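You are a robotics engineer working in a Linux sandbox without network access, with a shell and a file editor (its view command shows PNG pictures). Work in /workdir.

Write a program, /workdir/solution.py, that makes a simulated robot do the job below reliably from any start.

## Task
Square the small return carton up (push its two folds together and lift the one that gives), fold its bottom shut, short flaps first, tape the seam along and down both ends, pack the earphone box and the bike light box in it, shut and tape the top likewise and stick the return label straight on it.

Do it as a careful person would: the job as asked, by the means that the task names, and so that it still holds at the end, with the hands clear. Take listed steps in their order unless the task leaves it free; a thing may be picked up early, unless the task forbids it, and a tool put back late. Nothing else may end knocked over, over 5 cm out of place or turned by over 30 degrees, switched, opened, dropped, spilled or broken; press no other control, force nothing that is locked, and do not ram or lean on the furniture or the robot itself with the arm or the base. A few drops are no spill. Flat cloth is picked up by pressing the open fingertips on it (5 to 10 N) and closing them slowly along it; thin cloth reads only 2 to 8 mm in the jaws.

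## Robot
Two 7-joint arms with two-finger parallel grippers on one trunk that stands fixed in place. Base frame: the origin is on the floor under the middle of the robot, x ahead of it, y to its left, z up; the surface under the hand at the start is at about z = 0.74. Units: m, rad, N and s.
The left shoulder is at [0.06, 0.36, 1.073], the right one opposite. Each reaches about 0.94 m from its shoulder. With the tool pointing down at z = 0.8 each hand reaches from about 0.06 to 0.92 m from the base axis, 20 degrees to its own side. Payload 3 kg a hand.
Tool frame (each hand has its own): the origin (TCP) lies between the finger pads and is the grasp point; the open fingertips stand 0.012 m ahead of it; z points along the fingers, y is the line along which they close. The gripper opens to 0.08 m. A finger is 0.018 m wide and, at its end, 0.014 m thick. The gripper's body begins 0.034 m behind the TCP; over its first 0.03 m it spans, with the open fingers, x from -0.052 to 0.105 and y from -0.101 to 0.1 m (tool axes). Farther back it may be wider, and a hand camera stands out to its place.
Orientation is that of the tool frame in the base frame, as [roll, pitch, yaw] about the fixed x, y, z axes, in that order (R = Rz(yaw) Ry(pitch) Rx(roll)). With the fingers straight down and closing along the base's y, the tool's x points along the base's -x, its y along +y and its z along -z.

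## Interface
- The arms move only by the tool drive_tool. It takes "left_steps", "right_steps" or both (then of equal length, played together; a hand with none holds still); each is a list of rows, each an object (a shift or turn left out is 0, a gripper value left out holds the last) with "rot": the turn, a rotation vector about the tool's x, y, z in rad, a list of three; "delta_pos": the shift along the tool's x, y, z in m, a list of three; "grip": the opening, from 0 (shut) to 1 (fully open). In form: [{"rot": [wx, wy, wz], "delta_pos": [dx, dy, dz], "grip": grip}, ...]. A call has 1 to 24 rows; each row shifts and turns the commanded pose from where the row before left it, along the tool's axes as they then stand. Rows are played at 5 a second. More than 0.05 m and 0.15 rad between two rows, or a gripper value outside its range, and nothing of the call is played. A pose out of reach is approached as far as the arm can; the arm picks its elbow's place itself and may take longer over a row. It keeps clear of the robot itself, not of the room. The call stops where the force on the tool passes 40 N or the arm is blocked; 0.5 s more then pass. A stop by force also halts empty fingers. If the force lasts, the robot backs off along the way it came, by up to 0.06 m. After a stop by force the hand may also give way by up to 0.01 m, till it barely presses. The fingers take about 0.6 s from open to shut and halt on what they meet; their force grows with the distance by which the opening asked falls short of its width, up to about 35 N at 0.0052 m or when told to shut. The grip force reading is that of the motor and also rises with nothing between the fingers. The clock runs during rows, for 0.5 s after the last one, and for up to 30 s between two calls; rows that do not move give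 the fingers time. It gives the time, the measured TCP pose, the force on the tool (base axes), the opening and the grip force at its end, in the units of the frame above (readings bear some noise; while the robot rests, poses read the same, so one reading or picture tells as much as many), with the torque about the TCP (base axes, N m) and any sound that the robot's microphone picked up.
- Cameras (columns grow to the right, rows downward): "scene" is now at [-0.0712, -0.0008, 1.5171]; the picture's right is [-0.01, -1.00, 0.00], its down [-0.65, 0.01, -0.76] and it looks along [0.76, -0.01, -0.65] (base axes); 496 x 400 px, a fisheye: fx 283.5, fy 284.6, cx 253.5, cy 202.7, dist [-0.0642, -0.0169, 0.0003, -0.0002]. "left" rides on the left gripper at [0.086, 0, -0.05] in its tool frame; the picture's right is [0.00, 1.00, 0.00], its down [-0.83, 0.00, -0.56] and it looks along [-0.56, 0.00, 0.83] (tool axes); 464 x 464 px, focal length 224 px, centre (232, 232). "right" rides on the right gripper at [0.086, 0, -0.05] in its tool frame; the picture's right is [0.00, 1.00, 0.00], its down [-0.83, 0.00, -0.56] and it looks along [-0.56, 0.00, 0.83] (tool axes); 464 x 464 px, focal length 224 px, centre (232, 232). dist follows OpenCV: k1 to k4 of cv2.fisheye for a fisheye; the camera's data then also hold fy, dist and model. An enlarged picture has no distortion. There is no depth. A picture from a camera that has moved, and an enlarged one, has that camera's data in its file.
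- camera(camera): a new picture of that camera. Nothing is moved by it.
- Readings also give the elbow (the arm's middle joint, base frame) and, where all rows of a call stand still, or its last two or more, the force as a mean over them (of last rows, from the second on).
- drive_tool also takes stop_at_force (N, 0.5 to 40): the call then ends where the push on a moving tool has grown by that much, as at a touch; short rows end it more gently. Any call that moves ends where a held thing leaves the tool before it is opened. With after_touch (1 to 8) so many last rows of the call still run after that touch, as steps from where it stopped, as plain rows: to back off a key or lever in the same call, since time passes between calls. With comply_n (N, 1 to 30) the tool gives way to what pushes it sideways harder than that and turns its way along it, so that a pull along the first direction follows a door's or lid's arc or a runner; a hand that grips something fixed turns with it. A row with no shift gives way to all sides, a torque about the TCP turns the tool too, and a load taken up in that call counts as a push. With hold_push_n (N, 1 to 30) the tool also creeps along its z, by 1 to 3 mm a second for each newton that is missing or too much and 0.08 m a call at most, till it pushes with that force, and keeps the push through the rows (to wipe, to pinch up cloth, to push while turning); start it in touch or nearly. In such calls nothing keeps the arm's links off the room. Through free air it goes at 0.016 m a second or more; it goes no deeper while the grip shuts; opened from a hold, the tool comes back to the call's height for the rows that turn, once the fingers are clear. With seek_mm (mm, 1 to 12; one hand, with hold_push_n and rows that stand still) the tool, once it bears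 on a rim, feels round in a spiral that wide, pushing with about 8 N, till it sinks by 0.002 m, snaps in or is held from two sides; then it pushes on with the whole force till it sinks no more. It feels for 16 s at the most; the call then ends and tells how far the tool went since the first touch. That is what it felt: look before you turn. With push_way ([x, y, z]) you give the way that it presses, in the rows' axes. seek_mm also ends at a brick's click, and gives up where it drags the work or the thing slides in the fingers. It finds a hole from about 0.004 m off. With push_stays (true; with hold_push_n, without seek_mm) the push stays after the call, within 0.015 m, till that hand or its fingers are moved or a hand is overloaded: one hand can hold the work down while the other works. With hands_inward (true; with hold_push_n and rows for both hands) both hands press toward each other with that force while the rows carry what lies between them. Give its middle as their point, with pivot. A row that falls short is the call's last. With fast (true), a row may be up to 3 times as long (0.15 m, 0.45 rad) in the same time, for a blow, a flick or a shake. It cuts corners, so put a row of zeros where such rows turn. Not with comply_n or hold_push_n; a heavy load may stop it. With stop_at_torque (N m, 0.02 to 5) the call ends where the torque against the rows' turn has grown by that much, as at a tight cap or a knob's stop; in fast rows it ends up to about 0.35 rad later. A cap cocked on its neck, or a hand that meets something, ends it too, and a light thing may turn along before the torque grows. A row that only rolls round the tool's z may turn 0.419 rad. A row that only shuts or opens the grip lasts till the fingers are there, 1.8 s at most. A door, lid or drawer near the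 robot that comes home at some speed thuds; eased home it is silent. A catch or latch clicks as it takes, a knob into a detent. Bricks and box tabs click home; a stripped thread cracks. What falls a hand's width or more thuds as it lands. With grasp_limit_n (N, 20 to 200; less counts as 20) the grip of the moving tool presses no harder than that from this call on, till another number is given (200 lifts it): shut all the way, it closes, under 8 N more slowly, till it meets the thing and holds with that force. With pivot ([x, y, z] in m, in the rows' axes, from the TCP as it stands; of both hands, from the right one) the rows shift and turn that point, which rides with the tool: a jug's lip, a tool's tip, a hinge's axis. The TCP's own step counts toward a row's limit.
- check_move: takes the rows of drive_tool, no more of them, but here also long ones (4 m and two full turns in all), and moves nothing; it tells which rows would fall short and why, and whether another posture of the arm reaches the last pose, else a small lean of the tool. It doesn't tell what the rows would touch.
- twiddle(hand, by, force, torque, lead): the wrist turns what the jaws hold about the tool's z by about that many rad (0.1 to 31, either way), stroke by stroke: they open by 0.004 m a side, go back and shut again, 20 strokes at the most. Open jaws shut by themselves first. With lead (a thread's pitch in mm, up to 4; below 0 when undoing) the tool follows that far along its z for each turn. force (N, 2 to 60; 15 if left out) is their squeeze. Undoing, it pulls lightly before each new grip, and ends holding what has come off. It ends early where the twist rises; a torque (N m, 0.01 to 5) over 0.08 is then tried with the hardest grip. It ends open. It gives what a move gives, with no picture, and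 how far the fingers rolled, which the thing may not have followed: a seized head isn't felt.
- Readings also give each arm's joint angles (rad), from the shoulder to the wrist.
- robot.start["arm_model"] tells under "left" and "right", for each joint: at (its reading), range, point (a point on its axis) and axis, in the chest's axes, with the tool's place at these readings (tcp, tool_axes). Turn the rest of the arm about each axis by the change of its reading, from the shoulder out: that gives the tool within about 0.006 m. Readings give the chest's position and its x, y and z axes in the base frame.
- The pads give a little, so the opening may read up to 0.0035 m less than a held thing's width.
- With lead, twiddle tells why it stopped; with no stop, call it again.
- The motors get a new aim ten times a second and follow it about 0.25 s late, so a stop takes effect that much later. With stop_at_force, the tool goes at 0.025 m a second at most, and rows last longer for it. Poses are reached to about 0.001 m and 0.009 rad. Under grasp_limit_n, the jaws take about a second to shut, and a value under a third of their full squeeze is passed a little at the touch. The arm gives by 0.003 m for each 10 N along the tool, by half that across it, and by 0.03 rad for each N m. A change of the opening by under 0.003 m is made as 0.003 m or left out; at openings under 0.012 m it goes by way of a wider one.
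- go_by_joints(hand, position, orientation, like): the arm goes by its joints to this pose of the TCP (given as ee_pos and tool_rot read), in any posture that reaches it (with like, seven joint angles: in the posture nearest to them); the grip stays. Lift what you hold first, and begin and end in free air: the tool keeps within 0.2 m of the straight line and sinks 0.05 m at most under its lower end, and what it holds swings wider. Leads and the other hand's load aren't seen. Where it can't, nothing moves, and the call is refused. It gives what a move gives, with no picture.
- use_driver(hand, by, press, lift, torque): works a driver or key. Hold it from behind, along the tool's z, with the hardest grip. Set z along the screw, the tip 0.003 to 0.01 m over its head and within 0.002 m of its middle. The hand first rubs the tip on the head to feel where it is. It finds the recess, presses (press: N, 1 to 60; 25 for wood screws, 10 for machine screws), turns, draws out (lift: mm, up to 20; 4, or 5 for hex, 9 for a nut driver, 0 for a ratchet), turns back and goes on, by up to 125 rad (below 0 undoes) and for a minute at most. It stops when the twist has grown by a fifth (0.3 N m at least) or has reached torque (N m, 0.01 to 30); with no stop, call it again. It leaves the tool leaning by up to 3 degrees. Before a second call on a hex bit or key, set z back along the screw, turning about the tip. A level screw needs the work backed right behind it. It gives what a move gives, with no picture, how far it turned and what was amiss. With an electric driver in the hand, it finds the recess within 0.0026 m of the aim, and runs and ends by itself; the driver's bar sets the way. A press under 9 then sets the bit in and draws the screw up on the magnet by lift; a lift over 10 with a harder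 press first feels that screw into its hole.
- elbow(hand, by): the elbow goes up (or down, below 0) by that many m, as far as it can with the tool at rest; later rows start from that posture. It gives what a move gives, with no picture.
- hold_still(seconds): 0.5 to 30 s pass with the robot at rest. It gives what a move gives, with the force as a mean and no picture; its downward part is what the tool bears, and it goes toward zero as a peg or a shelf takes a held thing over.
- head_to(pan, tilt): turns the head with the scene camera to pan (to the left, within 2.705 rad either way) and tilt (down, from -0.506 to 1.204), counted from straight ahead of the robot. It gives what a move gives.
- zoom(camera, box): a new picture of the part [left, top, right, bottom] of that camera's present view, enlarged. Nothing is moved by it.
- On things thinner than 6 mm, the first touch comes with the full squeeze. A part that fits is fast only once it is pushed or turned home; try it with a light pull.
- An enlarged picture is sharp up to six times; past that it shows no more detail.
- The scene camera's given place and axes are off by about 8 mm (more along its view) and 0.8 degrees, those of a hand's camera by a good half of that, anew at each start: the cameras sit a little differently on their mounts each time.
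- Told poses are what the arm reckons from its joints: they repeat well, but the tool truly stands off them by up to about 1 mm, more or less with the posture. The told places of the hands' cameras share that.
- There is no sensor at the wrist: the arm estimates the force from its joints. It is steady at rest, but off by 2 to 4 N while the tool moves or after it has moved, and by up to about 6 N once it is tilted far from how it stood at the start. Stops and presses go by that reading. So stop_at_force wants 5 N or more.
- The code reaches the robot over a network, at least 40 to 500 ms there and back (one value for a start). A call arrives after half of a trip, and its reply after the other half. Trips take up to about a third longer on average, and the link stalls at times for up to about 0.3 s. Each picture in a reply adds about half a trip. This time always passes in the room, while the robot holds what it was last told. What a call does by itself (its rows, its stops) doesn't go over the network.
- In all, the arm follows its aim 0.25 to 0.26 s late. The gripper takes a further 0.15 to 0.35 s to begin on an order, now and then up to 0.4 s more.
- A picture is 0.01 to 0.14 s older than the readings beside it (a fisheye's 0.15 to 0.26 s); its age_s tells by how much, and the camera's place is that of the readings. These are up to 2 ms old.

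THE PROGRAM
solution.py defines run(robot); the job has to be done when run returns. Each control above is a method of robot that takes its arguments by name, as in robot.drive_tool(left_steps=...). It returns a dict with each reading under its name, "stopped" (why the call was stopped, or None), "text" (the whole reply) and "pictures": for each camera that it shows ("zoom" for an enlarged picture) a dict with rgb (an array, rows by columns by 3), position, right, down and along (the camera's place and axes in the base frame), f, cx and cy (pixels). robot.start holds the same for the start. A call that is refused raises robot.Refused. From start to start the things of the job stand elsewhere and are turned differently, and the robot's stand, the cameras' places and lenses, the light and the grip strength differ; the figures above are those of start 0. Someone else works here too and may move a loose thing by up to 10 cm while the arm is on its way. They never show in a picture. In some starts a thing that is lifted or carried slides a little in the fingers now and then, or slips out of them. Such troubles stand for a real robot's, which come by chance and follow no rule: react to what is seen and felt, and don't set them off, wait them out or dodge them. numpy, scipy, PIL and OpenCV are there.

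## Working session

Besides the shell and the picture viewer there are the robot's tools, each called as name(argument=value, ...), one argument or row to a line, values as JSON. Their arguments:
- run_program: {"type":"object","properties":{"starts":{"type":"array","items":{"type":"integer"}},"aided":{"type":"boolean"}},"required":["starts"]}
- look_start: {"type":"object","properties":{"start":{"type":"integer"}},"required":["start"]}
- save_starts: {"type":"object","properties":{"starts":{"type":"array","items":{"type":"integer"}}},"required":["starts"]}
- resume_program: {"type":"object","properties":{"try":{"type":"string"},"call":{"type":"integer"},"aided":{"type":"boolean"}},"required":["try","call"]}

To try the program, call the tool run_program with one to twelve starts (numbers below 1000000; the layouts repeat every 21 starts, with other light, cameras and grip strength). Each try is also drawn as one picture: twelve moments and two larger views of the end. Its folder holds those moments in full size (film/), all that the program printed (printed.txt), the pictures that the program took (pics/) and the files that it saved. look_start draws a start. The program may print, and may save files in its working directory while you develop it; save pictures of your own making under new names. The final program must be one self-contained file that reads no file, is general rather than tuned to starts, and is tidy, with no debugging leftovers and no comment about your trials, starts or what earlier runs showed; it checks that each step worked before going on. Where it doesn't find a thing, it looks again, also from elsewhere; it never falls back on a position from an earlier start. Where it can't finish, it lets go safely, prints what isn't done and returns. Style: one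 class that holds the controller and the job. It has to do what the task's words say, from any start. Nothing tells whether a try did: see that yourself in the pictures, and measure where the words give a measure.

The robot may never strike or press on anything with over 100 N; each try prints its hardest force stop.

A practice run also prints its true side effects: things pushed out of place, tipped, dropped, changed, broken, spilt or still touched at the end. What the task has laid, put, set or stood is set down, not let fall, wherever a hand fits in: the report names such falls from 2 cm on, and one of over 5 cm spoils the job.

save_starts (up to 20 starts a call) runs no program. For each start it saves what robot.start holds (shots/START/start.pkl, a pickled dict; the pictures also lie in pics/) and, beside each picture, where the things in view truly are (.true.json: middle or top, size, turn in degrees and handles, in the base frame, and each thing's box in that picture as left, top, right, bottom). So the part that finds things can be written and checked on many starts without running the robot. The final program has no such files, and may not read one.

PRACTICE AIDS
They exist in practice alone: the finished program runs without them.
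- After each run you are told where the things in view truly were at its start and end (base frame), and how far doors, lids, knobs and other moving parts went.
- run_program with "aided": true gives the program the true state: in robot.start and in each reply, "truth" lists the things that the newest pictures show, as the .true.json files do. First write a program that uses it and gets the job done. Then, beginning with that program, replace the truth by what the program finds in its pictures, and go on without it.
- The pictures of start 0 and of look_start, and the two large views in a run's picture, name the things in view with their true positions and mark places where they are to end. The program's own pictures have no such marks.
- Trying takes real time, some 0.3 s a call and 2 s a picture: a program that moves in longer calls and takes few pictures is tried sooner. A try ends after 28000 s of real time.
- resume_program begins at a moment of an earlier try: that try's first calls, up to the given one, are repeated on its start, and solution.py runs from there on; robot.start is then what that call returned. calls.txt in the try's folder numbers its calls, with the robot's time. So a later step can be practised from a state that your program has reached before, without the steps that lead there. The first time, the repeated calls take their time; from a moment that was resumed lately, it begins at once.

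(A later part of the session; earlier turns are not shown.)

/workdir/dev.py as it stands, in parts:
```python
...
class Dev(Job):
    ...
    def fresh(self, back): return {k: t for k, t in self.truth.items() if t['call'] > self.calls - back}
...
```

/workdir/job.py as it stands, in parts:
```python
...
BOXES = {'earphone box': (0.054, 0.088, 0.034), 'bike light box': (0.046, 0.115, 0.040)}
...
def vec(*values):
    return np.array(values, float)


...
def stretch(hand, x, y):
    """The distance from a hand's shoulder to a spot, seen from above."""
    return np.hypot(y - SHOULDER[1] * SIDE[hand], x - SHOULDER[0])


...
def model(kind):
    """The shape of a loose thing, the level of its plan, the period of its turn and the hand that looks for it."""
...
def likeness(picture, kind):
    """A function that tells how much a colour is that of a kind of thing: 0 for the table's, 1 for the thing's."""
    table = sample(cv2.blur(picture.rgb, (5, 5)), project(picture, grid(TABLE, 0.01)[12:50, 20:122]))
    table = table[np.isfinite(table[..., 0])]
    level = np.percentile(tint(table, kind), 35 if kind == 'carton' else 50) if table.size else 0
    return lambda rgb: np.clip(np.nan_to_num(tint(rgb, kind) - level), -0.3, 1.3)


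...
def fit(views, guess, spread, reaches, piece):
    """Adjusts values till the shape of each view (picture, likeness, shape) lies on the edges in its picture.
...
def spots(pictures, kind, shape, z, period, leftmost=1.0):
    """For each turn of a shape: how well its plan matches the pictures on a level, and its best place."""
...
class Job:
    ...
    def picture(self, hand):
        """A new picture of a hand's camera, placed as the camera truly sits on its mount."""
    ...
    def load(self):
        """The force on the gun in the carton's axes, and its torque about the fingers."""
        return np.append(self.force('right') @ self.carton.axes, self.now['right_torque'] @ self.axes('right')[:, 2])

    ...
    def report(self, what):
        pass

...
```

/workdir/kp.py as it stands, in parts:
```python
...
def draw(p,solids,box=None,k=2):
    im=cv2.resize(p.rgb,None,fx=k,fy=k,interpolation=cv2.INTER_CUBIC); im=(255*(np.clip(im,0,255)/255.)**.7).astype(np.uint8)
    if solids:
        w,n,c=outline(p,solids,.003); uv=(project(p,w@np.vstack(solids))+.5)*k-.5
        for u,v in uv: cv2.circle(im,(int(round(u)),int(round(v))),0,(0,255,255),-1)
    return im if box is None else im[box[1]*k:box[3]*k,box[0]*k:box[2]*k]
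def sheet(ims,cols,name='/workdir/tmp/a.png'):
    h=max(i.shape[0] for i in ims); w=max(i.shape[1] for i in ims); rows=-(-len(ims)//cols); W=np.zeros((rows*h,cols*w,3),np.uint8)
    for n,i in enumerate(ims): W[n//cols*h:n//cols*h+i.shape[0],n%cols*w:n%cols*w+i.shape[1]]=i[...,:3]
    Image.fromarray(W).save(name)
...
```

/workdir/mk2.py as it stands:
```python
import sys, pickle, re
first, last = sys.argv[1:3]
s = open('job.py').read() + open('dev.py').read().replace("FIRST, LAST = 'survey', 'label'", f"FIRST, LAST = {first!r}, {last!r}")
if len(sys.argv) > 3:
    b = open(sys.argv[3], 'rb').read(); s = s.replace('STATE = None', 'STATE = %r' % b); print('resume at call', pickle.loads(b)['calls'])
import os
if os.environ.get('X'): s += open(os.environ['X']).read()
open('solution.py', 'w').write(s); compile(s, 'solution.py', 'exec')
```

run_program(
  starts=[20,21,26,28,33,36,39,45,51,55],
)

```text
start 20: the program ran to its end; ended at 1440 s after 585 calls; force stops 0; side effects: none; picture: runs/086_start20/film.png
truly, at the start (base frame, m): earphone box middle [0.575, 0.429, 0.757], turned 140.0 degrees; small return carton inside top [0.653, 0.105, 0.818], turned -90.0 degrees; bike light box middle [0.883, 0.034, 0.76], turned 131.0 degrees; return label middle [0.738, -0.425, 0.815], turned -90.0 degrees; red tape gun middle [0.719, -0.262, 0.769], turned 0.0 degrees; small return carton right bottom flap middle [0.613, -0.08, 0.744], turned to -0.0 degrees (shut 90.0, open 0.0); small return carton back bottom flap middle [0.609, -0.045, 0.751], turned to 0.0 degrees (shut 90.0, open 0.0); small return carton right wall middle [0.695, -0.08, 0.744], turned to 2.0 degrees (shut 90.0, open 0.0); small return carton back wall middle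 [0.695, -0.045, 0.751], turned to 178.0 degrees (shut 90.0, open 0.0); small return carton left bottom flap middle [0.613, 0.14, 0.748], turned to 0.0 degrees (shut 90.0, open 0.0); small return carton front bottom flap middle [0.609, 0.105, 0.742], turned to 0.0 degrees (shut 90.0, open 0.0); label feeder middle [0.771, -0.425, 0.777], turned -90.0 degrees; small return carton back top flap middle [0.781, -0.045, 0.751], turned to 0.0 degrees (shut 90.0, open 0.0); small return carton left wall middle [0.695, 0.14, 0.748], turned to 2.0 degrees (shut 90.0, open 0.0); small return carton left top flap middle [0.777, 0.14, 0.748], turned to 0.0 degrees (shut 90.0, open 0.0); small return carton front top flap middle [0.781, 0.105, 0.742], turned to 0.0 degrees (shut 90.0, open 0.0)
truly, at the end (base frame, m): small return carton middle [0.673, 0.077, 0.79], turned -21.0 degrees; return label middle [0.659, 0.042, 0.84], turned -111.0 degrees; small return carton left top flap middle [0.58, 0.033, 0.835], turned to 89.7 degrees (shut 90.0, open 0.0); small return carton back top flap middle [0.636, -0.032, 0.838], turned to 89.9 degrees (shut 90.0, open 0.0); small return carton front top flap middle [0.659, 0.042, 0.838], turned to 90.0 degrees (shut 90.0, open 0.0)
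truly, parts that move: small return carton right bottom flap turns from 90 (shut) to 0 (open) degrees: -0 at the start, -0 to 116.5 on the way, 89.7 at the end; small return carton back bottom flap turns from 90 (shut) to 0 (open) degrees: 0 at the start, -3.3 to 90.3 on the way, 89.9 at the end; small return carton right wall turns from 90 (shut) to 0 (open) degrees: 2 at the start, 2 to 92.6 on the way, 87.8 at the end; small return carton back wall turns from 90 (shut) to 0 (open) degrees: 178 at the start, 45 to 178 on the way, 92.2 at the end; small return carton left bottom flap turns from 90 (shut) to 0 (open) degrees: 0 at the start, -0.2 to 121.9 on the way, 89.7 at the end; small return carton front bottom flap turns from 90 (shut) to 0 (open) degrees: 0 at the start, -2.2 to 90.3 on the way, 89.9 at the end; small return carton back top flap turns from 90 (shut) to 0 (open) degrees: 0 at the start, -53.4 to 90.3 on the way, 89.9 at the end; small return carton left wall turns from 90 (shut) to 0 (open) degrees: 2 at the start, 2 to 135 on the way, 87.8 at the end
The carton is packed, taped and labelled.

start 21: the program ran to its end; ended at 999 s after 469 calls; force stops 0; side effects: none; picture: runs/086_start21/film.png
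truly, at the start (base frame, m): small return carton middle [0.683, 0.001, 0.742], turned -75.0 degrees; earphone box middle [0.651, 0.232, 0.757], turned 72.0 degrees; small return carton inside top [0.643, -0.01, 0.818], turned -75.0 degrees; bike light box middle [0.826, 0.199, 0.76], turned 5.0 degrees; return label middle [0.702, -0.516, 0.815], turned -107.0 degrees; small return carton back bottom flap middle [0.638, -0.166, 0.751], turned to 0.0 degrees (shut 90.0, open 0.0); small return carton left wall middle [0.674, 0.035, 0.748], turned to 2.0 degrees (shut 90.0, open 0.0); small return carton left bottom flap middle [0.595, 0.014, 0.748], turned to 0.0 degrees (shut 90.0, open 0.0); small return carton left top flap middle [0.754, 0.056, 0.748], turned to 0.0 degrees (shut 90.0, open 0.0); small return carton front bottom flap middle [0.6, -0.021, 0.742], turned to 0.0 degrees (shut 90.0, open 0.0); small return carton back wall middle [0.721, -0.144, 0.751], turned to 178.0 degrees (shut 90.0, open 0.0); small return carton front top flap middle [0.767, 0.023, 0.742], turned to 0.0 degrees (shut 90.0, open 0.0); red tape gun middle [0.729, -0.347, 0.769], turned -7.0 degrees; small return carton back top flap middle [0.805, -0.122, 0.751], turned to 0.0 degrees (shut 90.0, open 0.0)
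truly, at the end (base frame, m): small return carton middle [0.664, 0.073, 0.79], turned -19.0 degrees; return label middle [0.651, 0.035, 0.84], turned -108.0 degrees; small return carton left top flap middle [0.573, 0.024, 0.834], turned to 89.8 degrees (shut 90.0, open 0.0); small return carton back top flap middle [0.633, -0.038, 0.838], turned to 90.1 degrees (shut 90.0, open 0.0); small return carton front top flap middle [0.652, 0.037, 0.838], turned to 90.1 degrees (shut 90.0, open 0.0)
truly, parts that move: small return carton back bottom flap turns from 90 (shut) to 0 (open) degrees: 0 at the start, -2.1 to 90.3 on the way, 90 at the end; small return carton left wall turns from 90 (shut) to 0 (open) degrees: 2 at the start, 2 to 135 on the way, 87.8 at the end; small return carton left bottom flap turns from 90 (shut) to 0 (open) degrees: 0 at the start, 0 to 119 on the way, 89.7 at the end; small return carton left top flap turns from 90 (shut) to 0 (open) degrees: 0 at the start, 0 to 113.3 on the way, 89.8 at the end; small return carton front bottom flap turns from 90 (shut) to 0 (open) degrees: 0 at the start, 0 to 90.3 on the way, 90 at the end; small return carton back wall turns from 90 (shut) to 0 (open) degrees: 178 at the start, 45 to 178 on the way, 92.2 at the end; small return carton front top flap turns from 90 (shut) to 0 (open) degrees: 0 at the start, -52.8 to 90.2 on the way, 90.1 at the end; small return carton back top flap turns from 90 (shut) to 0 (open) degrees: 0 at the start, -51.4 to 90.3 on the way, 90.1 at the end
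Mishap: stopped in row 7 (left hand): the force on the tool changed by as much as was asked; the commanded pose now lies on the row's line, as far along as the tool got
The carton is packed, taped and labelled.

start 26: the program ran to its end; ended at 1384 s after 608 calls; force stops 0; side effects: none; picture: runs/086_start26/film.png
truly, at the start (base frame, m): earphone box middle [0.874, 0.263, 0.757], turned 32.0 degrees; small return carton inside top [0.62, 0.2, 0.818], turned -83.0 degrees; bike light box middle [0.654, 0.399, 0.76], turned 148.0 degrees; return label middle [0.817, -0.381, 0.815], turned -128.0 degrees; red tape gun middle [0.749, -0.177, 0.769], turned 7.0 degrees; small return carton right bottom flap middle [0.603, 0.011, 0.744], turned to -0.0 degrees (shut 90.0, open 0.0); small return carton left bottom flap middle [0.576, 0.23, 0.748], turned to 0.0 degrees (shut 90.0, open 0.0); small return carton back bottom flap middle [0.595, 0.046, 0.751], turned to 0.0 degrees (shut 90.0, open 0.0); small return carton front bottom flap middle [0.576, 0.195, 0.742], turned to 0.0 degrees (shut 90.0, open 0.0); small return carton back wall middle [0.68, 0.056, 0.751], turned to 178.0 degrees (shut 90.0, open 0.0); small return carton left wall middle [0.658, 0.24, 0.748], turned to 2.0 degrees (shut 90.0, open 0.0); small return carton back top flap middle [0.766, 0.067, 0.751], turned to 0.0 degrees (shut 90.0, open 0.0); small return carton left top flap middle [0.74, 0.25, 0.748], turned to 0.0 degrees (shut 90.0, open 0.0); label feeder middle [0.843, -0.402, 0.777], turned -128.0 degrees; small return carton front top flap middle [0.748, 0.216, 0.742], turned to 0.0 degrees (shut 90.0, open 0.0)
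truly, at the end (base frame, m): small return carton middle [0.653, 0.122, 0.79], turned -18.0 degrees; return label middle [0.641, 0.086, 0.84], turned -108.0 degrees; small return carton left top flap middle [0.562, 0.072, 0.834], turned to 89.7 degrees (shut 90.0, open 0.0); small return carton front top flap middle [0.642, 0.086, 0.838], turned to 90.0 degrees (shut 90.0, open 0.0); small return carton left wall middle [0.525, 0.083, 0.79], turned to 88.5 degrees (shut 90.0, open 0.0); small return carton back top flap middle [0.621, 0.011, 0.838], turned to 89.9 degrees (shut 90.0, open 0.0)
truly, parts that move: small return carton right bottom flap turns from 90 (shut) to 0 (open) degrees: -0 at the start, -0.4 to 115.3 on the way, 89.7 at the end; small return carton left bottom flap turns from 90 (shut) to 0 (open) degrees: 0 at the start, 0 to 121 on the way, 89.7 at the end; small return carton back bottom flap turns from 90 (shut) to 0 (open) degrees: 0 at the start, -2.6 to 90.3 on the way, 90 at the end; small return carton front bottom flap turns from 90 (shut) to 0 (open) degrees: 0 at the start, -1.9 to 90.3 on the way, 90 at the end; small return carton back wall turns from 90 (shut) to 0 (open) degrees: 178 at the start, 45 to 178 on the way, 91.5 at the end; small return carton left wall turns from 90 (shut) to 0 (open) degrees: 2 at the start, 2 to 135 on the way, 88.5 at the end; small return carton back top flap turns from 90 (shut) to 0 (open) degrees: 0 at the start, -54.1 to 90.1 on the way, 89.9 at the end; small return carton left top flap turns from 90 (shut) to 0 (open) degrees: 0 at the start, -0.1 to 119.2 on the way, 89.7 at the end
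Mishap: the bike light box is not in the hand
The carton is packed, taped and labelled.

start 28: the program ran to its end; ended at 1311 s after 578 calls; force stops 0; side effects: none; picture: runs/086_start28/film.png
truly, at the start (base frame, m): small return carton middle [0.678, 0.144, 0.742], turned -95.0 degrees; earphone box middle [0.599, 0.476, 0.757], turned 149.0 degrees; small return carton inside top [0.636, 0.147, 0.818], turned -95.0 degrees; bike light box middle [0.845, 0.339, 0.76], turned 141.0 degrees; return label middle [0.738, -0.375, 0.815], turned -90.0 degrees; small return carton back bottom flap middle [0.58, 0.002, 0.751], turned to 0.0 degrees (shut 90.0, open 0.0); small return carton back wall middle [0.666, -0.006, 0.751], turned to 178.0 degrees (shut 90.0, open 0.0); small return carton front bottom flap middle [0.592, 0.151, 0.742], turned to 0.0 degrees (shut 90.0, open 0.0); small return carton back top flap middle [0.752, -0.013, 0.751], turned to 0.0 degrees (shut 90.0, open 0.0); small return carton left bottom flap middle [0.599, 0.186, 0.748], turned to 0.0 degrees (shut 90.0, open 0.0); red tape gun middle [0.719, -0.212, 0.769], turned 0.0 degrees; small return carton left wall middle [0.681, 0.179, 0.748], turned to 2.0 degrees (shut 90.0, open 0.0); small return carton front top flap middle [0.764, 0.137, 0.742], turned to 0.0 degrees (shut 90.0, open 0.0); small return carton left top flap middle [0.763, 0.172, 0.748], turned to 0.0 degrees (shut 90.0, open 0.0)
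truly, at the end (base frame, m): small return carton middle [0.653, 0.115, 0.79], turned -19.0 degrees; return label middle [0.642, 0.079, 0.84], turned -108.0 degrees; small return carton left top flap middle [0.562, 0.066, 0.834], turned to 89.7 degrees (shut 90.0, open 0.0); small return carton front top flap middle [0.641, 0.079, 0.838], turned to 89.8 degrees (shut 90.0, open 0.0); small return carton left wall middle [0.525, 0.077, 0.79], turned to 88.3 degrees (shut 90.0, open 0.0)
truly, parts that move: small return carton back bottom flap turns from 90 (shut) to 0 (open) degrees: 0 at the start, -8.3 to 90.3 on the way, 89.9 at the end; small return carton back wall turns from 90 (shut) to 0 (open) degrees: 178 at the start, 45 to 178 on the way, 91.7 at the end; small return carton front bottom flap turns from 90 (shut) to 0 (open) degrees: 0 at the start, -6.4 to 90.3 on the way, 89.9 at the end; small return carton back top flap turns from 90 (shut) to 0 (open) degrees: 0 at the start, -52.8 to 90.3 on the way, 89.9 at the end; small return carton left bottom flap turns from 90 (shut) to 0 (open) degrees: 0 at the start, 0 to 118.2 on the way, 89.7 at the end; small return carton left wall turns from 90 (shut) to 0 (open) degrees: 2 at the start, 2 to 135 on the way, 88.3 at the end; small return carton front top flap turns from 90 (shut) to 0 (open) degrees: 0 at the start, -51.8 to 90 on the way, 89.8 at the end; small return carton left top flap turns from 90 (shut) to 0 (open) degrees: 0 at the start, 0 to 117.3 on the way, 89.7 at the end
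The carton is packed, taped and labelled.

start 33: the program ran to its end; ended at 225 s after 124 calls; force stops 0; side effects: none; picture: runs/086_start33/film.png
truly, at the start (base frame, m): earphone box middle [0.696, 0.408, 0.757], turned 88.0 degrees; small return carton inside top [0.653, 0.155, 0.818], turned -90.0 degrees; bike light box middle [0.895, 0.309, 0.76], turned 0.0 degrees; return label middle [0.738, -0.375, 0.815], turned -90.0 degrees; small return carton back bottom flap middle [0.609, 0.005, 0.751], turned to 0.0 degrees (shut 90.0, open 0.0); small return carton back wall middle [0.695, 0.005, 0.751], turned to 178.0 degrees (shut 90.0, open 0.0); red tape gun middle [0.719, -0.212, 0.769], turned 0.0 degrees; small return carton left bottom flap middle [0.613, 0.19, 0.748], turned to 0.0 degrees (shut 90.0, open 0.0); small return carton back top flap middle [0.781, 0.005, 0.751], turned to 0.0 degrees (shut 90.0, open 0.0); small return carton front bottom flap middle [0.609, 0.155, 0.742], turned to 0.0 degrees (shut 90.0, open 0.0); small return carton left wall middle [0.695, 0.19, 0.748], turned to 2.0 degrees (shut 90.0, open 0.0); label feeder middle [0.771, -0.375, 0.777], turned -90.0 degrees; small return carton left top flap middle [0.777, 0.19, 0.748], turned to 0.0 degrees (shut 90.0, open 0.0); small return carton front top flap middle [0.781, 0.155, 0.742], turned to 0.0 degrees (shut 90.0, open 0.0)
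truly, at the end (base frame, m): earphone box middle [0.629, 0.469, 0.757], turned -180.0 degrees; small return carton inside top [0.653, 0.155, 0.818], turned -90.0 degrees; bike light box middle [0.863, 0.308, 0.76], turned -1.0 degrees; return label middle [0.738, -0.375, 0.815], turned -90.0 degrees; small return carton left bottom flap middle [0.613, 0.19, 0.748], turned to 0.0 degrees (shut 90.0, open 0.0)
truly, parts that move: small return carton back bottom flap turns from 90 (shut) to 0 (open) degrees: 0 at the start, 0 to 0 on the way, 0 at the end; small return carton back wall turns from 90 (shut) to 0 (open) degrees: 178 at the start, 178 to 178 on the way, 178 at the end; small return carton left bottom flap turns from 90 (shut) to 0 (open) degrees: 0 at the start, 0 to 0 on the way, 0 at the end; small return carton back top flap turns from 90 (shut) to 0 (open) degrees: 0 at the start, 0 to 0 on the way, 0 at the end; small return carton front bottom flap turns from 90 (shut) to 0 (open) degrees: 0 at the start, 0 to 0 on the way, 0 at the end; small return carton left wall turns from 90 (shut) to 0 (open) degrees: 2 at the start, 2 to 2 on the way, 2 at the end; small return carton left top flap turns from 90 (shut) to 0 (open) degrees: 0 at the start, 0 to 0 on the way, 0 at the end; small return carton front top flap turns from 90 (shut) to 0 (open) degrees: 0 at the start, 0 to 0 on the way, 0 at the end
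Stopped: the bike light box cannot be set aside
Not done: clear the work area, square the carton, stand it bottom up, fold the bottom, tape the bottom, turn it upright, pack the boxes, fold the top, tape the top, stick the label on

start 36: the program ran to its end; ended at 1108 s after 494 calls; force stops 0; side effects: none; picture: runs/086_start36/film.png
truly, at the start (base frame, m): earphone box middle [0.685, 0.417, 0.757], turned -38.0 degrees; small return carton inside top [0.617, 0.176, 0.818], turned -85.0 degrees; bike light box middle [0.935, 0.289, 0.76], turned 127.0 degrees; return label middle [0.759, -0.404, 0.815], turned -98.0 degrees; small return carton left bottom flap middle [0.573, 0.207, 0.748], turned to 0.0 degrees (shut 90.0, open 0.0); small return carton back bottom flap middle [0.587, 0.023, 0.751], turned to 0.0 degrees (shut 90.0, open 0.0); small return carton front bottom flap middle [0.573, 0.172, 0.742], turned to 0.0 degrees (shut 90.0, open 0.0); small return carton left wall middle [0.655, 0.215, 0.748], turned to 2.0 degrees (shut 90.0, open 0.0); small return carton back wall middle [0.673, 0.031, 0.751], turned to 178.0 degrees (shut 90.0, open 0.0); small return carton left top flap middle [0.737, 0.223, 0.748], turned to 0.0 degrees (shut 90.0, open 0.0); small return carton back top flap middle [0.759, 0.039, 0.751], turned to 0.0 degrees (shut 90.0, open 0.0); red tape gun middle [0.813, -0.191, 0.769], turned 10.0 degrees; small return carton front top flap middle [0.745, 0.189, 0.742], turned to 0.0 degrees (shut 90.0, open 0.0)
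truly, at the end (base frame, m): small return carton middle [0.656, 0.11, 0.79], turned -16.0 degrees; return label middle [0.645, 0.072, 0.84], turned -106.0 degrees; small return carton left top flap middle [0.566, 0.057, 0.834], turned to 89.9 degrees (shut 90.0, open 0.0); small return carton front top flap middle [0.645, 0.073, 0.838], turned to 90.2 degrees (shut 90.0, open 0.0); small return carton left wall middle [0.529, 0.067, 0.79], turned to 87.8 degrees (shut 90.0, open 0.0)
truly, parts that move: small return carton left bottom flap turns from 90 (shut) to 0 (open) degrees: 0 at the start, -0.1 to 125.9 on the way, 89.7 at the end; small return carton back bottom flap turns from 90 (shut) to 0 (open) degrees: 0 at the start, -3.4 to 90 on the way, 89.9 at the end; small return carton front bottom flap turns from 90 (shut) to 0 (open) degrees: 0 at the start, -2.4 to 90.3 on the way, 89.9 at the end; small return carton left wall turns from 90 (shut) to 0 (open) degrees: 2 at the start, 2 to 135 on the way, 87.8 at the end; small return carton back wall turns from 90 (shut) to 0 (open) degrees: 178 at the start, 45 to 178 on the way, 92.2 at the end; small return carton left top flap turns from 90 (shut) to 0 (open) degrees: 0 at the start, -0.5 to 111 on the way, 89.9 at the end; small return carton back top flap turns from 90 (shut) to 0 (open) degrees: 0 at the start, -51.8 to 90 on the way, 89.8 at the end; small return carton front top flap turns from 90 (shut) to 0 (open) degrees: 0 at the start, -52.6 to 90.3 on the way, 90.2 at the end
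Mishap: the tape gun has slid in the fingers
The carton is packed, taped and labelled.

start 39: the program ran to its end; ended at 1446 s after 602 calls; force stops 0; side effects: none; picture: runs/086_start39/film.png
truly, at the start (base frame, m): small return carton middle [0.721, 0.032, 0.742], turned -103.0 degrees; earphone box middle [0.728, 0.218, 0.757], turned -105.0 degrees; small return carton inside top [0.68, 0.041, 0.818], turned -103.0 degrees; bike light box middle [0.814, 0.446, 0.76], turned -121.0 degrees; return label middle [0.693, -0.46, 0.815], turned -100.0 degrees; pen tray middle [0.17, 0.736, 0.854], turned -44.0 degrees; small return carton back bottom flap middle [0.605, -0.096, 0.751], turned to 0.0 degrees (shut 90.0, open 0.0); small return carton back wall middle [0.689, -0.115, 0.751], turned to 178.0 degrees (shut 90.0, open 0.0); small return carton back top flap middle [0.773, -0.133, 0.751], turned to 0.0 degrees (shut 90.0, open 0.0); small return carton front bottom flap middle [0.637, 0.051, 0.742], turned to 0.0 degrees (shut 90.0, open 0.0); red tape gun middle [0.792, -0.294, 0.769], turned 5.0 degrees; small return carton left bottom flap middle [0.649, 0.084, 0.748], turned to 0.0 degrees (shut 90.0, open 0.0); small return carton left wall middle [0.729, 0.066, 0.748], turned to 2.0 degrees (shut 90.0, open 0.0); small return carton front top flap middle [0.806, 0.013, 0.742], turned to 0.0 degrees (shut 90.0, open 0.0); small return carton left top flap middle [0.81, 0.048, 0.748], turned to 0.0 degrees (shut 90.0, open 0.0); label feeder middle [0.726, -0.466, 0.777], turned -100.0 degrees
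truly, at the end (base frame, m): small return carton middle [0.668, 0.08, 0.79], turned -20.0 degrees; return label middle [0.656, 0.043, 0.84], turned -110.0 degrees; small return carton left top flap middle [0.575, 0.033, 0.834], turned to 89.7 degrees (shut 90.0, open 0.0); small return carton front top flap middle [0.655, 0.044, 0.838], turned to 89.9 degrees (shut 90.0, open 0.0); small return carton back top flap middle [0.633, -0.031, 0.838], turned to 89.9 degrees (shut 90.0, open 0.0)
truly, parts that move: small return carton back bottom flap turns from 90 (shut) to 0 (open) degrees: 0 at the start, -2.2 to 90.3 on the way, 89.9 at the end; small return carton back wall turns from 90 (shut) to 0 (open) degrees: 178 at the start, 45 to 178 on the way, 92.1 at the end; small return carton back top flap turns from 90 (shut) to 0 (open) degrees: 0 at the start, -52.9 to 90.1 on the way, 89.9 at the end; small return carton front bottom flap turns from 90 (shut) to 0 (open) degrees: 0 at the start, 0 to 90.3 on the way, 89.9 at the end; small return carton left bottom flap turns from 90 (shut) to 0 (open) degrees: 0 at the start, 0 to 122.4 on the way, 89.7 at the end; small return carton left wall turns from 90 (shut) to 0 (open) degrees: 2 at the start, 2 to 135 on the way, 87.9 at the end; small return carton front top flap turns from 90 (shut) to 0 (open) degrees: 0 at the start, -51.9 to 90.3 on the way, 89.9 at the end; small return carton left top flap turns from 90 (shut) to 0 (open) degrees: 0 at the start, -0.6 to 118.6 on the way, 89.7 at the end
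The carton is packed, taped and labelled.

start 45: the program ran to its end; ended at 1143 s after 483 calls; force stops 1, the hardest at 40 N; side effects: none; picture: runs/086_start45/film.png
truly, at the start (base frame, m): small return carton middle [0.695, 0.105, 0.742], turned -90.0 degrees; earphone box middle [0.612, 0.407, 0.757], turned 27.0 degrees; small return carton inside top [0.653, 0.105, 0.818], turned -90.0 degrees; bike light box middle [0.892, 0.083, 0.76], turned -93.0 degrees; return label middle [0.738, -0.425, 0.815], turned -90.0 degrees; red tape gun middle [0.719, -0.262, 0.769], turned 0.0 degrees; small return carton back bottom flap middle [0.609, -0.045, 0.751], turned to 0.0 degrees (shut 90.0, open 0.0); small return carton back wall middle [0.695, -0.045, 0.751], turned to 178.0 degrees (shut 90.0, open 0.0); small return carton back top flap middle [0.781, -0.045, 0.751], turned to 0.0 degrees (shut 90.0, open 0.0); label feeder middle [0.771, -0.425, 0.777], turned -90.0 degrees; small return carton left bottom flap middle [0.613, 0.14, 0.748], turned to 0.0 degrees (shut 90.0, open 0.0); small return carton front bottom flap middle [0.609, 0.105, 0.742], turned to 0.0 degrees (shut 90.0, open 0.0); small return carton left wall middle [0.695, 0.14, 0.748], turned to 2.0 degrees (shut 90.0, open 0.0); small return carton front top flap middle [0.781, 0.105, 0.742], turned to 0.0 degrees (shut 90.0, open 0.0); small return carton left top flap middle [0.777, 0.14, 0.748], turned to 0.0 degrees (shut 90.0, open 0.0)
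truly, at the end (base frame, m): small return carton middle [0.667, 0.073, 0.79], turned -20.0 degrees; return label middle [0.654, 0.035, 0.84], turned -109.0 degrees; small return carton left top flap middle [0.575, 0.025, 0.834], turned to 89.7 degrees (shut 90.0, open 0.0); small return carton back top flap middle [0.633, -0.038, 0.838], turned to 90.1 degrees (shut 90.0, open 0.0); small return carton front top flap middle [0.654, 0.037, 0.838], turned to 89.8 degrees (shut 90.0, open 0.0); small return carton back wall middle [0.62, -0.074, 0.79], turned to 92.3 degrees (shut 90.0, open 0.0)
truly, parts that move: small return carton back bottom flap turns from 90 (shut) to 0 (open) degrees: 0 at the start, -2.2 to 90.3 on the way, 90 at the end; small return carton back wall turns from 90 (shut) to 0 (open) degrees: 178 at the start, 45 to 178 on the way, 92.3 at the end; small return carton back top flap turns from 90 (shut) to 0 (open) degrees: 0 at the start, -52.6 to 90.3 on the way, 90.1 at the end; small return carton left bottom flap turns from 90 (shut) to 0 (open) degrees: 0 at the start, 0 to 121.6 on the way, 89.7 at the end; small return carton front bottom flap turns from 90 (shut) to 0 (open) degrees: 0 at the start, -0.5 to 90.3 on the way, 90 at the end; small return carton left wall turns from 90 (shut) to 0 (open) degrees: 2 at the start, 2 to 135 on the way, 87.7 at the end; small return carton front top flap turns from 90 (shut) to 0 (open) degrees: 0 at the start, -52.1 to 89.9 on the way, 89.8 at the end; small return carton left top flap turns from 90 (shut) to 0 (open) degrees: 0 at the start, -0.4 to 113.6 on the way, 89.7 at the end
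Mishap: stopped in row 6 (left hand): the force on the tool passed its limit at 40 N (the readings are from after the stop); the commanded pose is now the measured one
Stopped: the label is not to be seen
Not done: stick the label on

start 51: the program ran to its end; ended at 1406 s after 641 calls; force stops 0; side effects: none; picture: runs/086_start51/film.png
truly, at the start (base frame, m): small return carton middle [0.695, 0.055, 0.742], turned -90.0 degrees; earphone box middle [0.585, 0.317, 0.757], turned 111.0 degrees; small return carton inside top [0.653, 0.055, 0.818], turned -90.0 degrees; bike light box middle [0.826, 0.333, 0.76], turned -40.0 degrees; return label middle [0.738, -0.475, 0.815], turned -90.0 degrees; small return carton back bottom flap middle [0.609, -0.095, 0.751], turned to 0.0 degrees (shut 90.0, open 0.0); small return carton back wall middle [0.695, -0.095, 0.751], turned to 178.0 degrees (shut 90.0, open 0.0); red tape gun middle [0.719, -0.312, 0.769], turned 0.0 degrees; small return carton back top flap middle [0.781, -0.095, 0.751], turned to 0.0 degrees (shut 90.0, open 0.0); small return carton front bottom flap middle [0.609, 0.055, 0.742], turned to 0.0 degrees (shut 90.0, open 0.0); small return carton left bottom flap middle [0.613, 0.09, 0.748], turned to 0.0 degrees (shut 90.0, open 0.0); small return carton left wall middle [0.695, 0.09, 0.748], turned to 2.0 degrees (shut 90.0, open 0.0); small return carton front top flap middle [0.781, 0.055, 0.742], turned to 0.0 degrees (shut 90.0, open 0.0); label feeder middle [0.771, -0.475, 0.777], turned -90.0 degrees; small return carton left top flap middle [0.777, 0.09, 0.748], turned to 0.0 degrees (shut 90.0, open 0.0)
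truly, at the end (base frame, m): small return carton middle [0.666, 0.072, 0.79], turned -19.0 degrees; return label middle [0.652, 0.033, 0.84], turned -109.0 degrees; small return carton left top flap middle [0.574, 0.023, 0.834], turned to 89.7 degrees (shut 90.0, open 0.0); small return carton back top flap middle [0.632, -0.039, 0.838], turned to 89.8 degrees (shut 90.0, open 0.0); small return carton front top flap middle [0.653, 0.035, 0.838], turned to 90.0 degrees (shut 90.0, open 0.0); small return carton back wall middle [0.62, -0.075, 0.79], turned to 91.7 degrees (shut 90.0, open 0.0)
truly, parts that move: small return carton back bottom flap turns from 90 (shut) to 0 (open) degrees: 0 at the start, -4.6 to 90.3 on the way, 89.9 at the end; small return carton back wall turns from 90 (shut) to 0 (open) degrees: 178 at the start, 45 to 178 on the way, 91.7 at the end; small return carton back top flap turns from 90 (shut) to 0 (open) degrees: 0 at the start, -53.1 to 90.1 on the way, 89.8 at the end; small return carton front bottom flap turns from 90 (shut) to 0 (open) degrees: 0 at the start, -3.3 to 90.3 on the way, 89.9 at the end; small return carton left bottom flap turns from 90 (shut) to 0 (open) degrees: 0 at the start, -0.4 to 124.8 on the way, 89.7 at the end; small return carton left wall turns from 90 (shut) to 0 (open) degrees: 2 at the start, 2 to 135 on the way, 88.3 at the end; small return carton front top flap turns from 90 (shut) to 0 (open) degrees: 0 at the start, -52.9 to 90.3 on the way, 90 at the end; small return carton left top flap turns from 90 (shut) to 0 (open) degrees: 0 at the start, -0.1 to 122.4 on the way, 89.7 at the end
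Mishap: stopped in row 4 (left hand): the held thing left the tool; the commanded pose is now the measured one
Mishap: stopped in row 9 (right hand): the held thing left the tool; the commanded pose is now the measured one
The carton is packed, taped and labelled.

start 55: the program ran to its end; ended at 1268 s after 592 calls; force stops 0; side effects: none; picture: runs/086_start55/film.png
truly, at the start (base frame, m): earphone box middle [0.706, 0.36, 0.757], turned -84.0 degrees; small return carton inside top [0.644, 0.176, 0.818], turned -95.0 degrees; bike light box middle [0.847, 0.348, 0.76], turned 47.0 degrees; return label middle [0.693, -0.391, 0.815], turned -73.0 degrees; small return carton left bottom flap middle [0.607, 0.214, 0.748], turned to 0.0 degrees (shut 90.0, open 0.0); small return carton back bottom flap middle [0.587, 0.03, 0.751], turned to 0.0 degrees (shut 90.0, open 0.0); small return carton front bottom flap middle [0.6, 0.179, 0.742], turned to 0.0 degrees (shut 90.0, open 0.0); small return carton left wall middle [0.689, 0.207, 0.748], turned to 2.0 degrees (shut 90.0, open 0.0); small return carton back wall middle [0.673, 0.023, 0.751], turned to 178.0 degrees (shut 90.0, open 0.0); small return carton left top flap middle [0.771, 0.2, 0.748], turned to 0.0 degrees (shut 90.0, open 0.0); small return carton front top flap middle [0.772, 0.165, 0.742], turned to 0.0 degrees (shut 90.0, open 0.0)
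truly, at the end (base frame, m): small return carton middle [0.662, 0.079, 0.79], turned -18.0 degrees; return label middle [0.65, 0.042, 0.84], turned -107.0 degrees; small return carton left top flap middle [0.572, 0.029, 0.834], turned to 89.7 degrees (shut 90.0, open 0.0); small return carton front top flap middle [0.651, 0.043, 0.838], turned to 89.9 degrees (shut 90.0, open 0.0); small return carton back top flap middle [0.633, -0.032, 0.838], turned to 90.0 degrees (shut 90.0, open 0.0)
truly, parts that move: small return carton left bottom flap turns from 90 (shut) to 0 (open) degrees: 0 at the start, 0 to 122.3 on the way, 89.7 at the end; small return carton back bottom flap turns from 90 (shut) to 0 (open) degrees: 0 at the start, -2.2 to 90.3 on the way, 89.9 at the end; small return carton front bottom flap turns from 90 (shut) to 0 (open) degrees: 0 at the start, -1.5 to 90.3 on the way, 89.9 at the end; small return carton left wall turns from 90 (shut) to 0 (open) degrees: 2 at the start, 2 to 135 on the way, 87.8 at the end; small return carton back wall turns from 90 (shut) to 0 (open) degrees: 178 at the start, 45 to 178 on the way, 92.2 at the end; small return carton left top flap turns from 90 (shut) to 0 (open) degrees: 0 at the start, -0.2 to 108.9 on the way, 89.7 at the end; small return carton front top flap turns from 90 (shut) to 0 (open) degrees: 0 at the start, -51.8 to 90 on the way, 89.9 at the end; small return carton right bottom flap turns from 90 (shut) to 0 (open) degrees: -0 at the start, -0 to 112.3 on the way, 89.7 at the end
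Mishap: the bike light box is not in the hand
Mishap: the right hand cannot reach its aim
While letting go: the right hand cannot reach its aim
Mishap: the right hand cannot reach its aim
While letting go: the right hand cannot reach its aim
The carton is packed, taped and labelled.
```

```bash
cd /workdir; ls runs/086_start33 runs/086_start33/pics | head -70 | tr '\n' ' '; echo; sed -n 40,75p runs/086_start33/calls.txt | tr '\n' ';'; echo; tail -75 runs/086_start45/calls.txt | tr '\n' ';'; ls runs/086_start45/pics | tail -22 | tr '\n' ' '
```

```text
runs/086_start33: calls.txt film film.png pics printed.txt solution.py  runs/086_start33/pics: 000_left.json 000_left.png 000_right.json 000_right.png 000_scene.json 000_scene.png 002_left.json 002_left.png 003_right.json 003_right.png 004_left.json 004_left.png 005_right.json 005_right.png 008_left.json 008_left.png 009_right.json 009_right.png 011_left.json 011_left.png 012_right.json 012_right.png 017_right.json 017_right.png 019_right.json 019_right.png 023_left.json 023_left.png 025_left.json 025_left.png 027_left.json 027_left.png 031_left.json 031_left.png 045_left.json 045_left.png 047_left.json 047_left.png 051_left.json 051_left.png 062_left.json 062_left.png 067_left.json 067_left.png 078_left.json 078_left.png 083_left.json 083_left.png 094_left.json 094_left.png 099_left.json 099_left.png 109_left.json 109_left.png 114_left.json 114_left.png 123_left.json 123_left.png 128_left.json 128_left.png 138_left.json 
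40 51.3 s camera;41 54.1 s drive_tool;42 57.5 s drive_tool;43 57.5 s camera;44 60.3 s drive_tool;45 62.1 s drive_tool;46 65.0 s drive_tool;47 66.6 s drive_tool;48 67.8 s drive_tool;49 72.7 s go_by_joints;50 74.6 s drive_tool;51 74.7 s camera;52 75.7 s go_by_joints;53 78.3 s drive_tool;54 81.7 s drive_tool;55 81.7 s camera;56 84.6 s drive_tool;57 86.3 s drive_tool;58 89.1 s drive_tool;59 90.7 s drive_tool;60 92.7 s drive_tool;61 98.1 s go_by_joints;62 99.9 s drive_tool;63 100.0 s camera;64 100.9 s go_by_joints;65 103.5 s drive_tool;66 106.9 s drive_tool;67 107.0 s camera;68 109.8 s drive_tool;69 111.5 s drive_tool;70 114.4 s drive_tool;71 116.1 s drive_tool;72 117.4 s drive_tool;73 122.1 s go_by_joints;74 124.1 s drive_tool;75 124.2 s camera;
409 989.4 s drive_tool;410 990.8 s drive_tool;411 994.4 s drive_tool;412 996.5 s go_by_joints;413 997.9 s go_by_joints;414 1000.9 s drive_tool;415 1001.2 s camera;416 1001.7 s camera;417 1004.9 s drive_tool;418 1006.0 s go_by_joints;419 1010.8 s drive_tool;420 1011.1 s camera;421 1012.3 s go_by_joints;422 1015.9 s drive_tool;423 1019.3 s drive_tool;424 1019.6 s camera;425 1023.2 s drive_tool;426 1025.1 s go_by_joints;427 1026.5 s drive_tool;428 1026.8 s camera;429 1028.7 s drive_tool;430 1029.0 s camera;431 1030.7 s drive_tool;432 1035.1 s go_by_joints;433 1036.4 s hold_still;434 1036.8 s camera;435 1039.9 s drive_tool;436 1041.6 s drive_tool;437 1045.4 s drive_tool;438 1050.2 s drive_tool;439 1054.7 s drive_tool;440 1058.3 s go_by_joints;441 1060.0 s drive_tool;442 1063.8 s drive_tool;443 1067.6 s drive_tool;444 1073.0 s drive_tool;445 1077.1 s drive_tool;446 1079.0 s drive_tool;447 1082.1 s drive_tool;448 1084.4 s drive_tool;449 1086.5 s go_by_joints;450 1088.4 s drive_tool;451 1091.8 s drive_tool;452 1092.8 s go_by_joints;453 1095.8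 s drive_tool;454 1096.1 s camera;455 1096.6 s camera;456 1100.4 s drive_tool;457 1102.4 s drive_tool;458 1104.1 s drive_tool;459 1106.7 s drive_tool;460 1109.4 s go_by_joints;461 1110.3 s drive_tool;462 1112.0 s drive_tool;463 1113.7 s go_by_joints;464 1115.1 s drive_tool;465 1115.4 s camera;466 1117.9 s drive_tool;467 1118.3 s camera;468 1120.8 s drive_tool;469 1121.2 s camera;470 1124.1 s drive_tool;471 1124.4 s camera;472 1126.8 s drive_tool;473 1128.2 s go_by_joints;474 1129.2 s go_by_joints;475 1131.1 s drive_tool;476 1131.4 s camera;477 1133.9 s drive_tool;478 1134.2 s camera;479 1136.7 s drive_tool;480 1136.9 s camera;481 1140.0 s drive_tool;482 1140.3 s camera;483 1142.6 s drive_tool;489_right.json 489_right.png 510_left.json 510_left.png 511_right.json 511_right.png 521_right.json 521_right.png 523_right.json 523_right.png 525_right.json 525_right.png 527_right.json 527_right.png 532_left.json 532_left.png 534_left.json 534_left.png 536_left.json 536_left.png 539_left.json 539_left.png 
```

View /workdir/runs/086_start33/film.png

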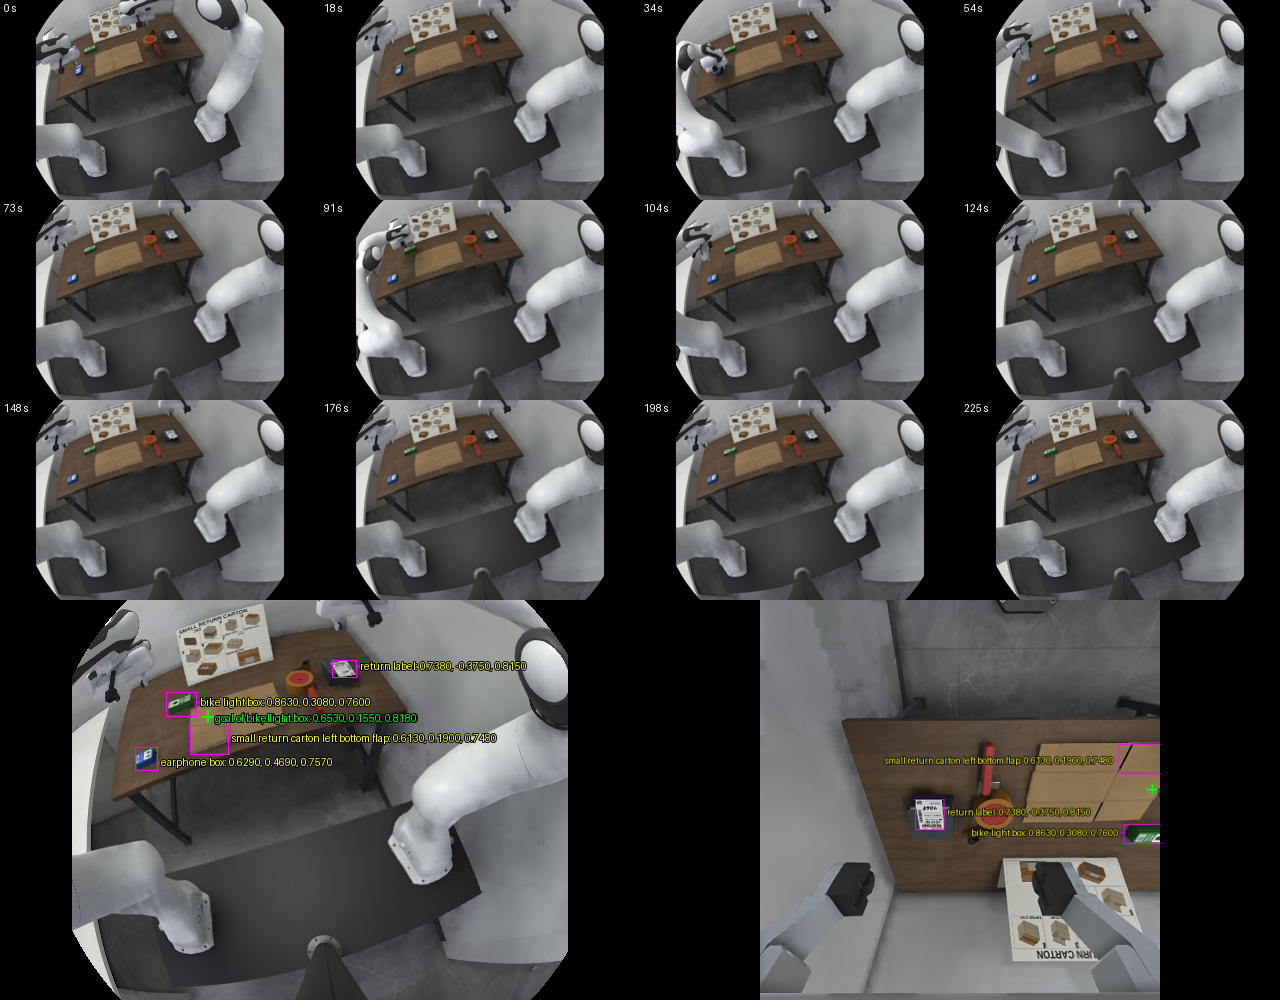

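```bash
cd /workdir && python3 - <<'E'
import sys; sys.path.insert(0,'/workdir')
from kp import *
import json
fs=sorted(glob.glob('runs/086_start33/pics/*_left.png')); print([f[-12:-9] for f in fs])
ims=[]
for f in fs:
    n=int(f[-12:-9])
    if n<45: continue
    j=json.load(open(f[:-3]+'json')); rgb=np.asarray(Image.open(f).convert('RGB'),np.float32)
    p=SimpleNamespace(rgb=rgb,f=j['f'],centre=vec(j['cx'],j['cy'])-.5,position=vec(*j['position']),axes=np.array([j['right'],j['down'],j['along']]).T)
    kind='bike light box'; shape,level,period,_=model(kind)
    s,g=max(spots([p],kind,shape,level,period)); v,q=fit([(p,likeness(p,kind),shape)],g,(.02,.02,10),(0.018,0.012,0.008,0.005,0.004,0.003),.008)
    print(n,round(j['position'][2],2),round(s,2),np.round(v,4).tolist(),round(q,2),round(stretch('left',*v[:2]),4))
    if j['position'][2]<1.1: ims.append(draw(p,None,(82,60,382,360),1))
sheet(ims,4)
E
grep -h -A3 "> draw_box_nearer" runs/0[6-8]*_start12/log.txt | cut -c1-150 | head -12
```

```text
['000', '002', '004', '008', '011', '023', '025', '027', '031', '045', '047', '051', '062', '067', '078', '083', '094', '099', '109', '114', '123', '128', '138', '142', '152']
45 1.21 0.59 [0.891, 0.3107, -90.719] 0.92 0.8325
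47 1.21 0.6 [0.8911, 0.3107, -90.6338] 0.9 0.8325
51 0.99 0.62 [0.8967, 0.3076, -90.4953] 1.0 0.8383
62 1.21 0.61 [0.8927, 0.3105, -90.8431] 0.86 0.8341
67 0.99 0.65 [0.8971, 0.3078, -90.3333] 1.0 0.8388
78 1.21 0.61 [0.8936, 0.3106, -90.3483] 0.86 0.8351
83 0.99 0.64 [0.8983, 0.3074, -90.5354] 1.0 0.84
94 1.21 0.6 [0.8951, 0.3099, -90.7139] 0.82 0.8366
99 0.99 0.59 [0.9004, 0.3074, -90.571] 1.0 0.8421
109 1.21 0.61 [0.8845, 0.3111, -88.7027] 0.96 0.8259
114 0.99 0.58 [0.8899, 0.3085, -88.1421] 1.0 0.8315
123 1.21 0.59 [0.8715, 0.3102, -90.3002] 0.8 0.813
128 0.99 0.54 [0.8756, 0.3071, -91.0915] 1.0 0.8174
138 1.21 0.59 [0.8642, 0.3104, 88.3536] 0.94 0.8058
142 0.98 0.59 [0.8688, 0.3074, -91.9994] 1.0 0.8105
152 1.21 0.57 [0.8601, 0.3104, -91.0655] 0.86 0.8016
  > draw_box_nearer ('bike light box',) #41
[78 #44] see bike light box 0.64 1.00 True: (0.893 0.309 89.8) d[1.9 0.3] 0.2 tilt 0 z 0.76
[84 #46] box pressed: l e[-0.3 -0.2  2.3] F[-2.  1.  3.] w0.0
[87 #47] box drawn: l e[-1.1 -0.4  0.3] F[-0.  0. -0.] w0.0
--
  > draw_box_nearer ('bike light box',) #53
[108 #56] see bike light box 0.62 1.00 True: (0.891 0.305 95.0) d[1.6 0. ] -1.0 tilt 0 z 0.76
[114 #58] box pressed: l e[0.4 0.3 1.8] F[-2.  2.  3.] w0.0
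[118 #59] box drawn: l e[ 0.2 -0.2  0.6] F[ 1.  0. -1.] w0.0
--
  > draw_box_nearer ('bike light box',) #41
[74 #44] see bike light box 0.64 1.00 flat: (0.893 0.309 90.0) d[1.9 0.2] 0.0 tilt 0 z 0.76
```

View /workdir/tmp/a.png

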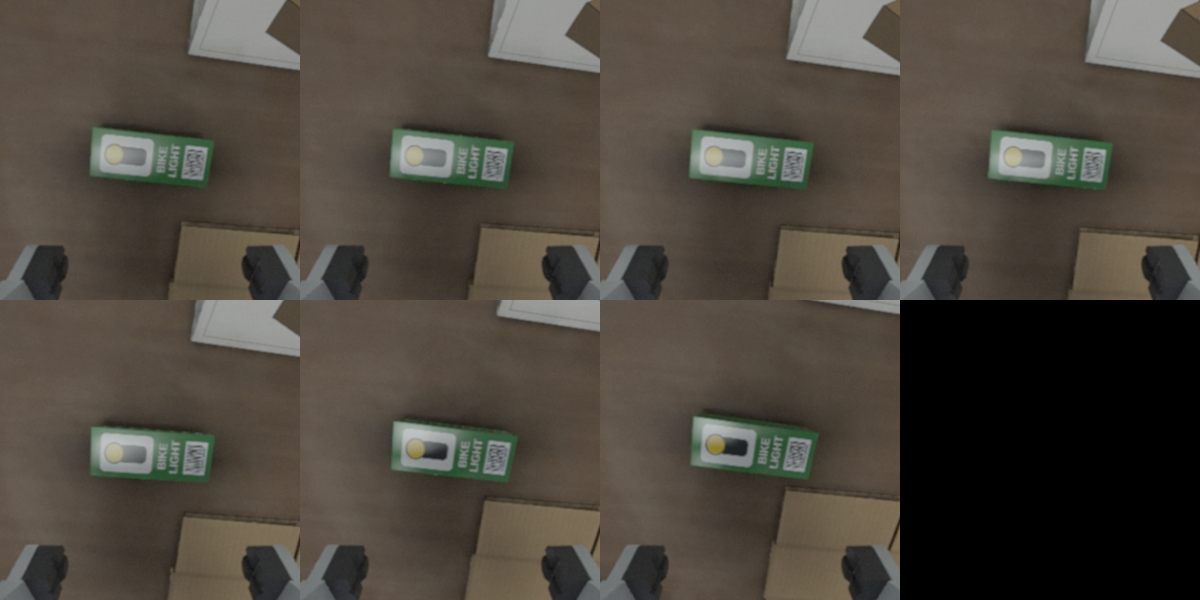

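```bash
cd /workdir && cat > x_box.py <<'E'


class Box(Dev):
    def go(self, hand, *ways, **kw):
        if len(ways) == 10 and hand == 'left':
            for w in ways:
                super().go(hand, w, **kw); self.picture('left')
                t = [(np.round(v['centre'], 3).tolist(), v['yaw'], v['tilt']) for k, v in self.fresh(1).items() if k in BOXES and v['centre'][0] > .8]
                self.report('pull %s' % t)
        else: super().go(hand, *ways, **kw)


def run(robot):
    Box(robot).run()
E
X=x_box.py python3 mk2.py survey clear; python3 - <<'E'
import sys; sys.path.insert(0,'/workdir')
from kp import *
import json
def lp(f):
    j=json.load(open(f[:-3]+'json')); rgb=np.asarray(Image.open(f).convert('RGB'),np.float32)
    return SimpleNamespace(rgb=rgb,f=j['f'],centre=vec(j['cx'],j['cy'])-.5,position=vec(*j['position']),axes=np.array([j['right'],j['down'],j['along']]).T)
sheet([draw(lp('runs/086_start45/pics/'+f),None,(100,100,364,364),2) for f in ('510_left.png','511_right.png','521_right.png')],3)
E
cat >> kp.py <<'E'
def lp(f):
    import json
    j=json.load(open(f[:-3]+'json')); rgb=np.asarray(Image.open(f).convert('RGB'),np.float32)
    return SimpleNamespace(rgb=rgb,f=j['f'],centre=vec(j['cx'],j['cy'])-.5,position=vec(*j['position']),axes=np.array([j['right'],j['down'],j['along']]).T)
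E
grep -h "label pressed" runs/08[23]*/log.txt | sed 's/.*pressed://; s/ r e.*//' | sort -t'F' -k2 | awk 'NR%3==0' | cut -c1-80; ls runs/086_start45/film
```

```text
 l e[-0.3 -0.3  2.1] F[-0.  0.  5.] w25.4
 l e[-0.   0.3  2.3] F[-1.  1.  5.] w24.7
 l e[-0.6 -0.5  3.1] F[-1.  1.  7.] w25.0
 l e[ 0.3 -0.7  2.5] F[-1.  2.  8.] w25.1
 l e[0.  0.5 1.6] F[-1. -0.  6.] w24.9
 l e[ 0.7 -0.2  2.4] F[-2.  1.  6.] w25.0
 l e[-0.3 -0.7  2.3] F[-2.  2.  5.] w25.4
 l e[ 0.3 -1.2  2.5] F[-2. -0.  5.] w25.1
 l e[0.2 0.2 2.6] F[-2. -1.  6.] w24.7
 l e[ 0.5 -1.   2.6] F[-2. -1.  7.] w25.1
 l e[-0.3 -0.1  2.2] F[-3.  1.  6.] w25.4
 l e[0.4 0.5 3.1] F[-3. -0.  7.] w25.3
 l e[0.  0.5 2.5] F[-4.  1.  6.] w24.8
 l e[0.4 0.3 2.6] F[-5.  1.  7.] w24.8
00_0s.png
01_38s.png
02_70s.png
03_119s.png
04_177s.png
05_263s.png
06_412s.png
07_567s.png
08_739s.png
09_874s.png
10_1027s.png
11_1143s.png
```

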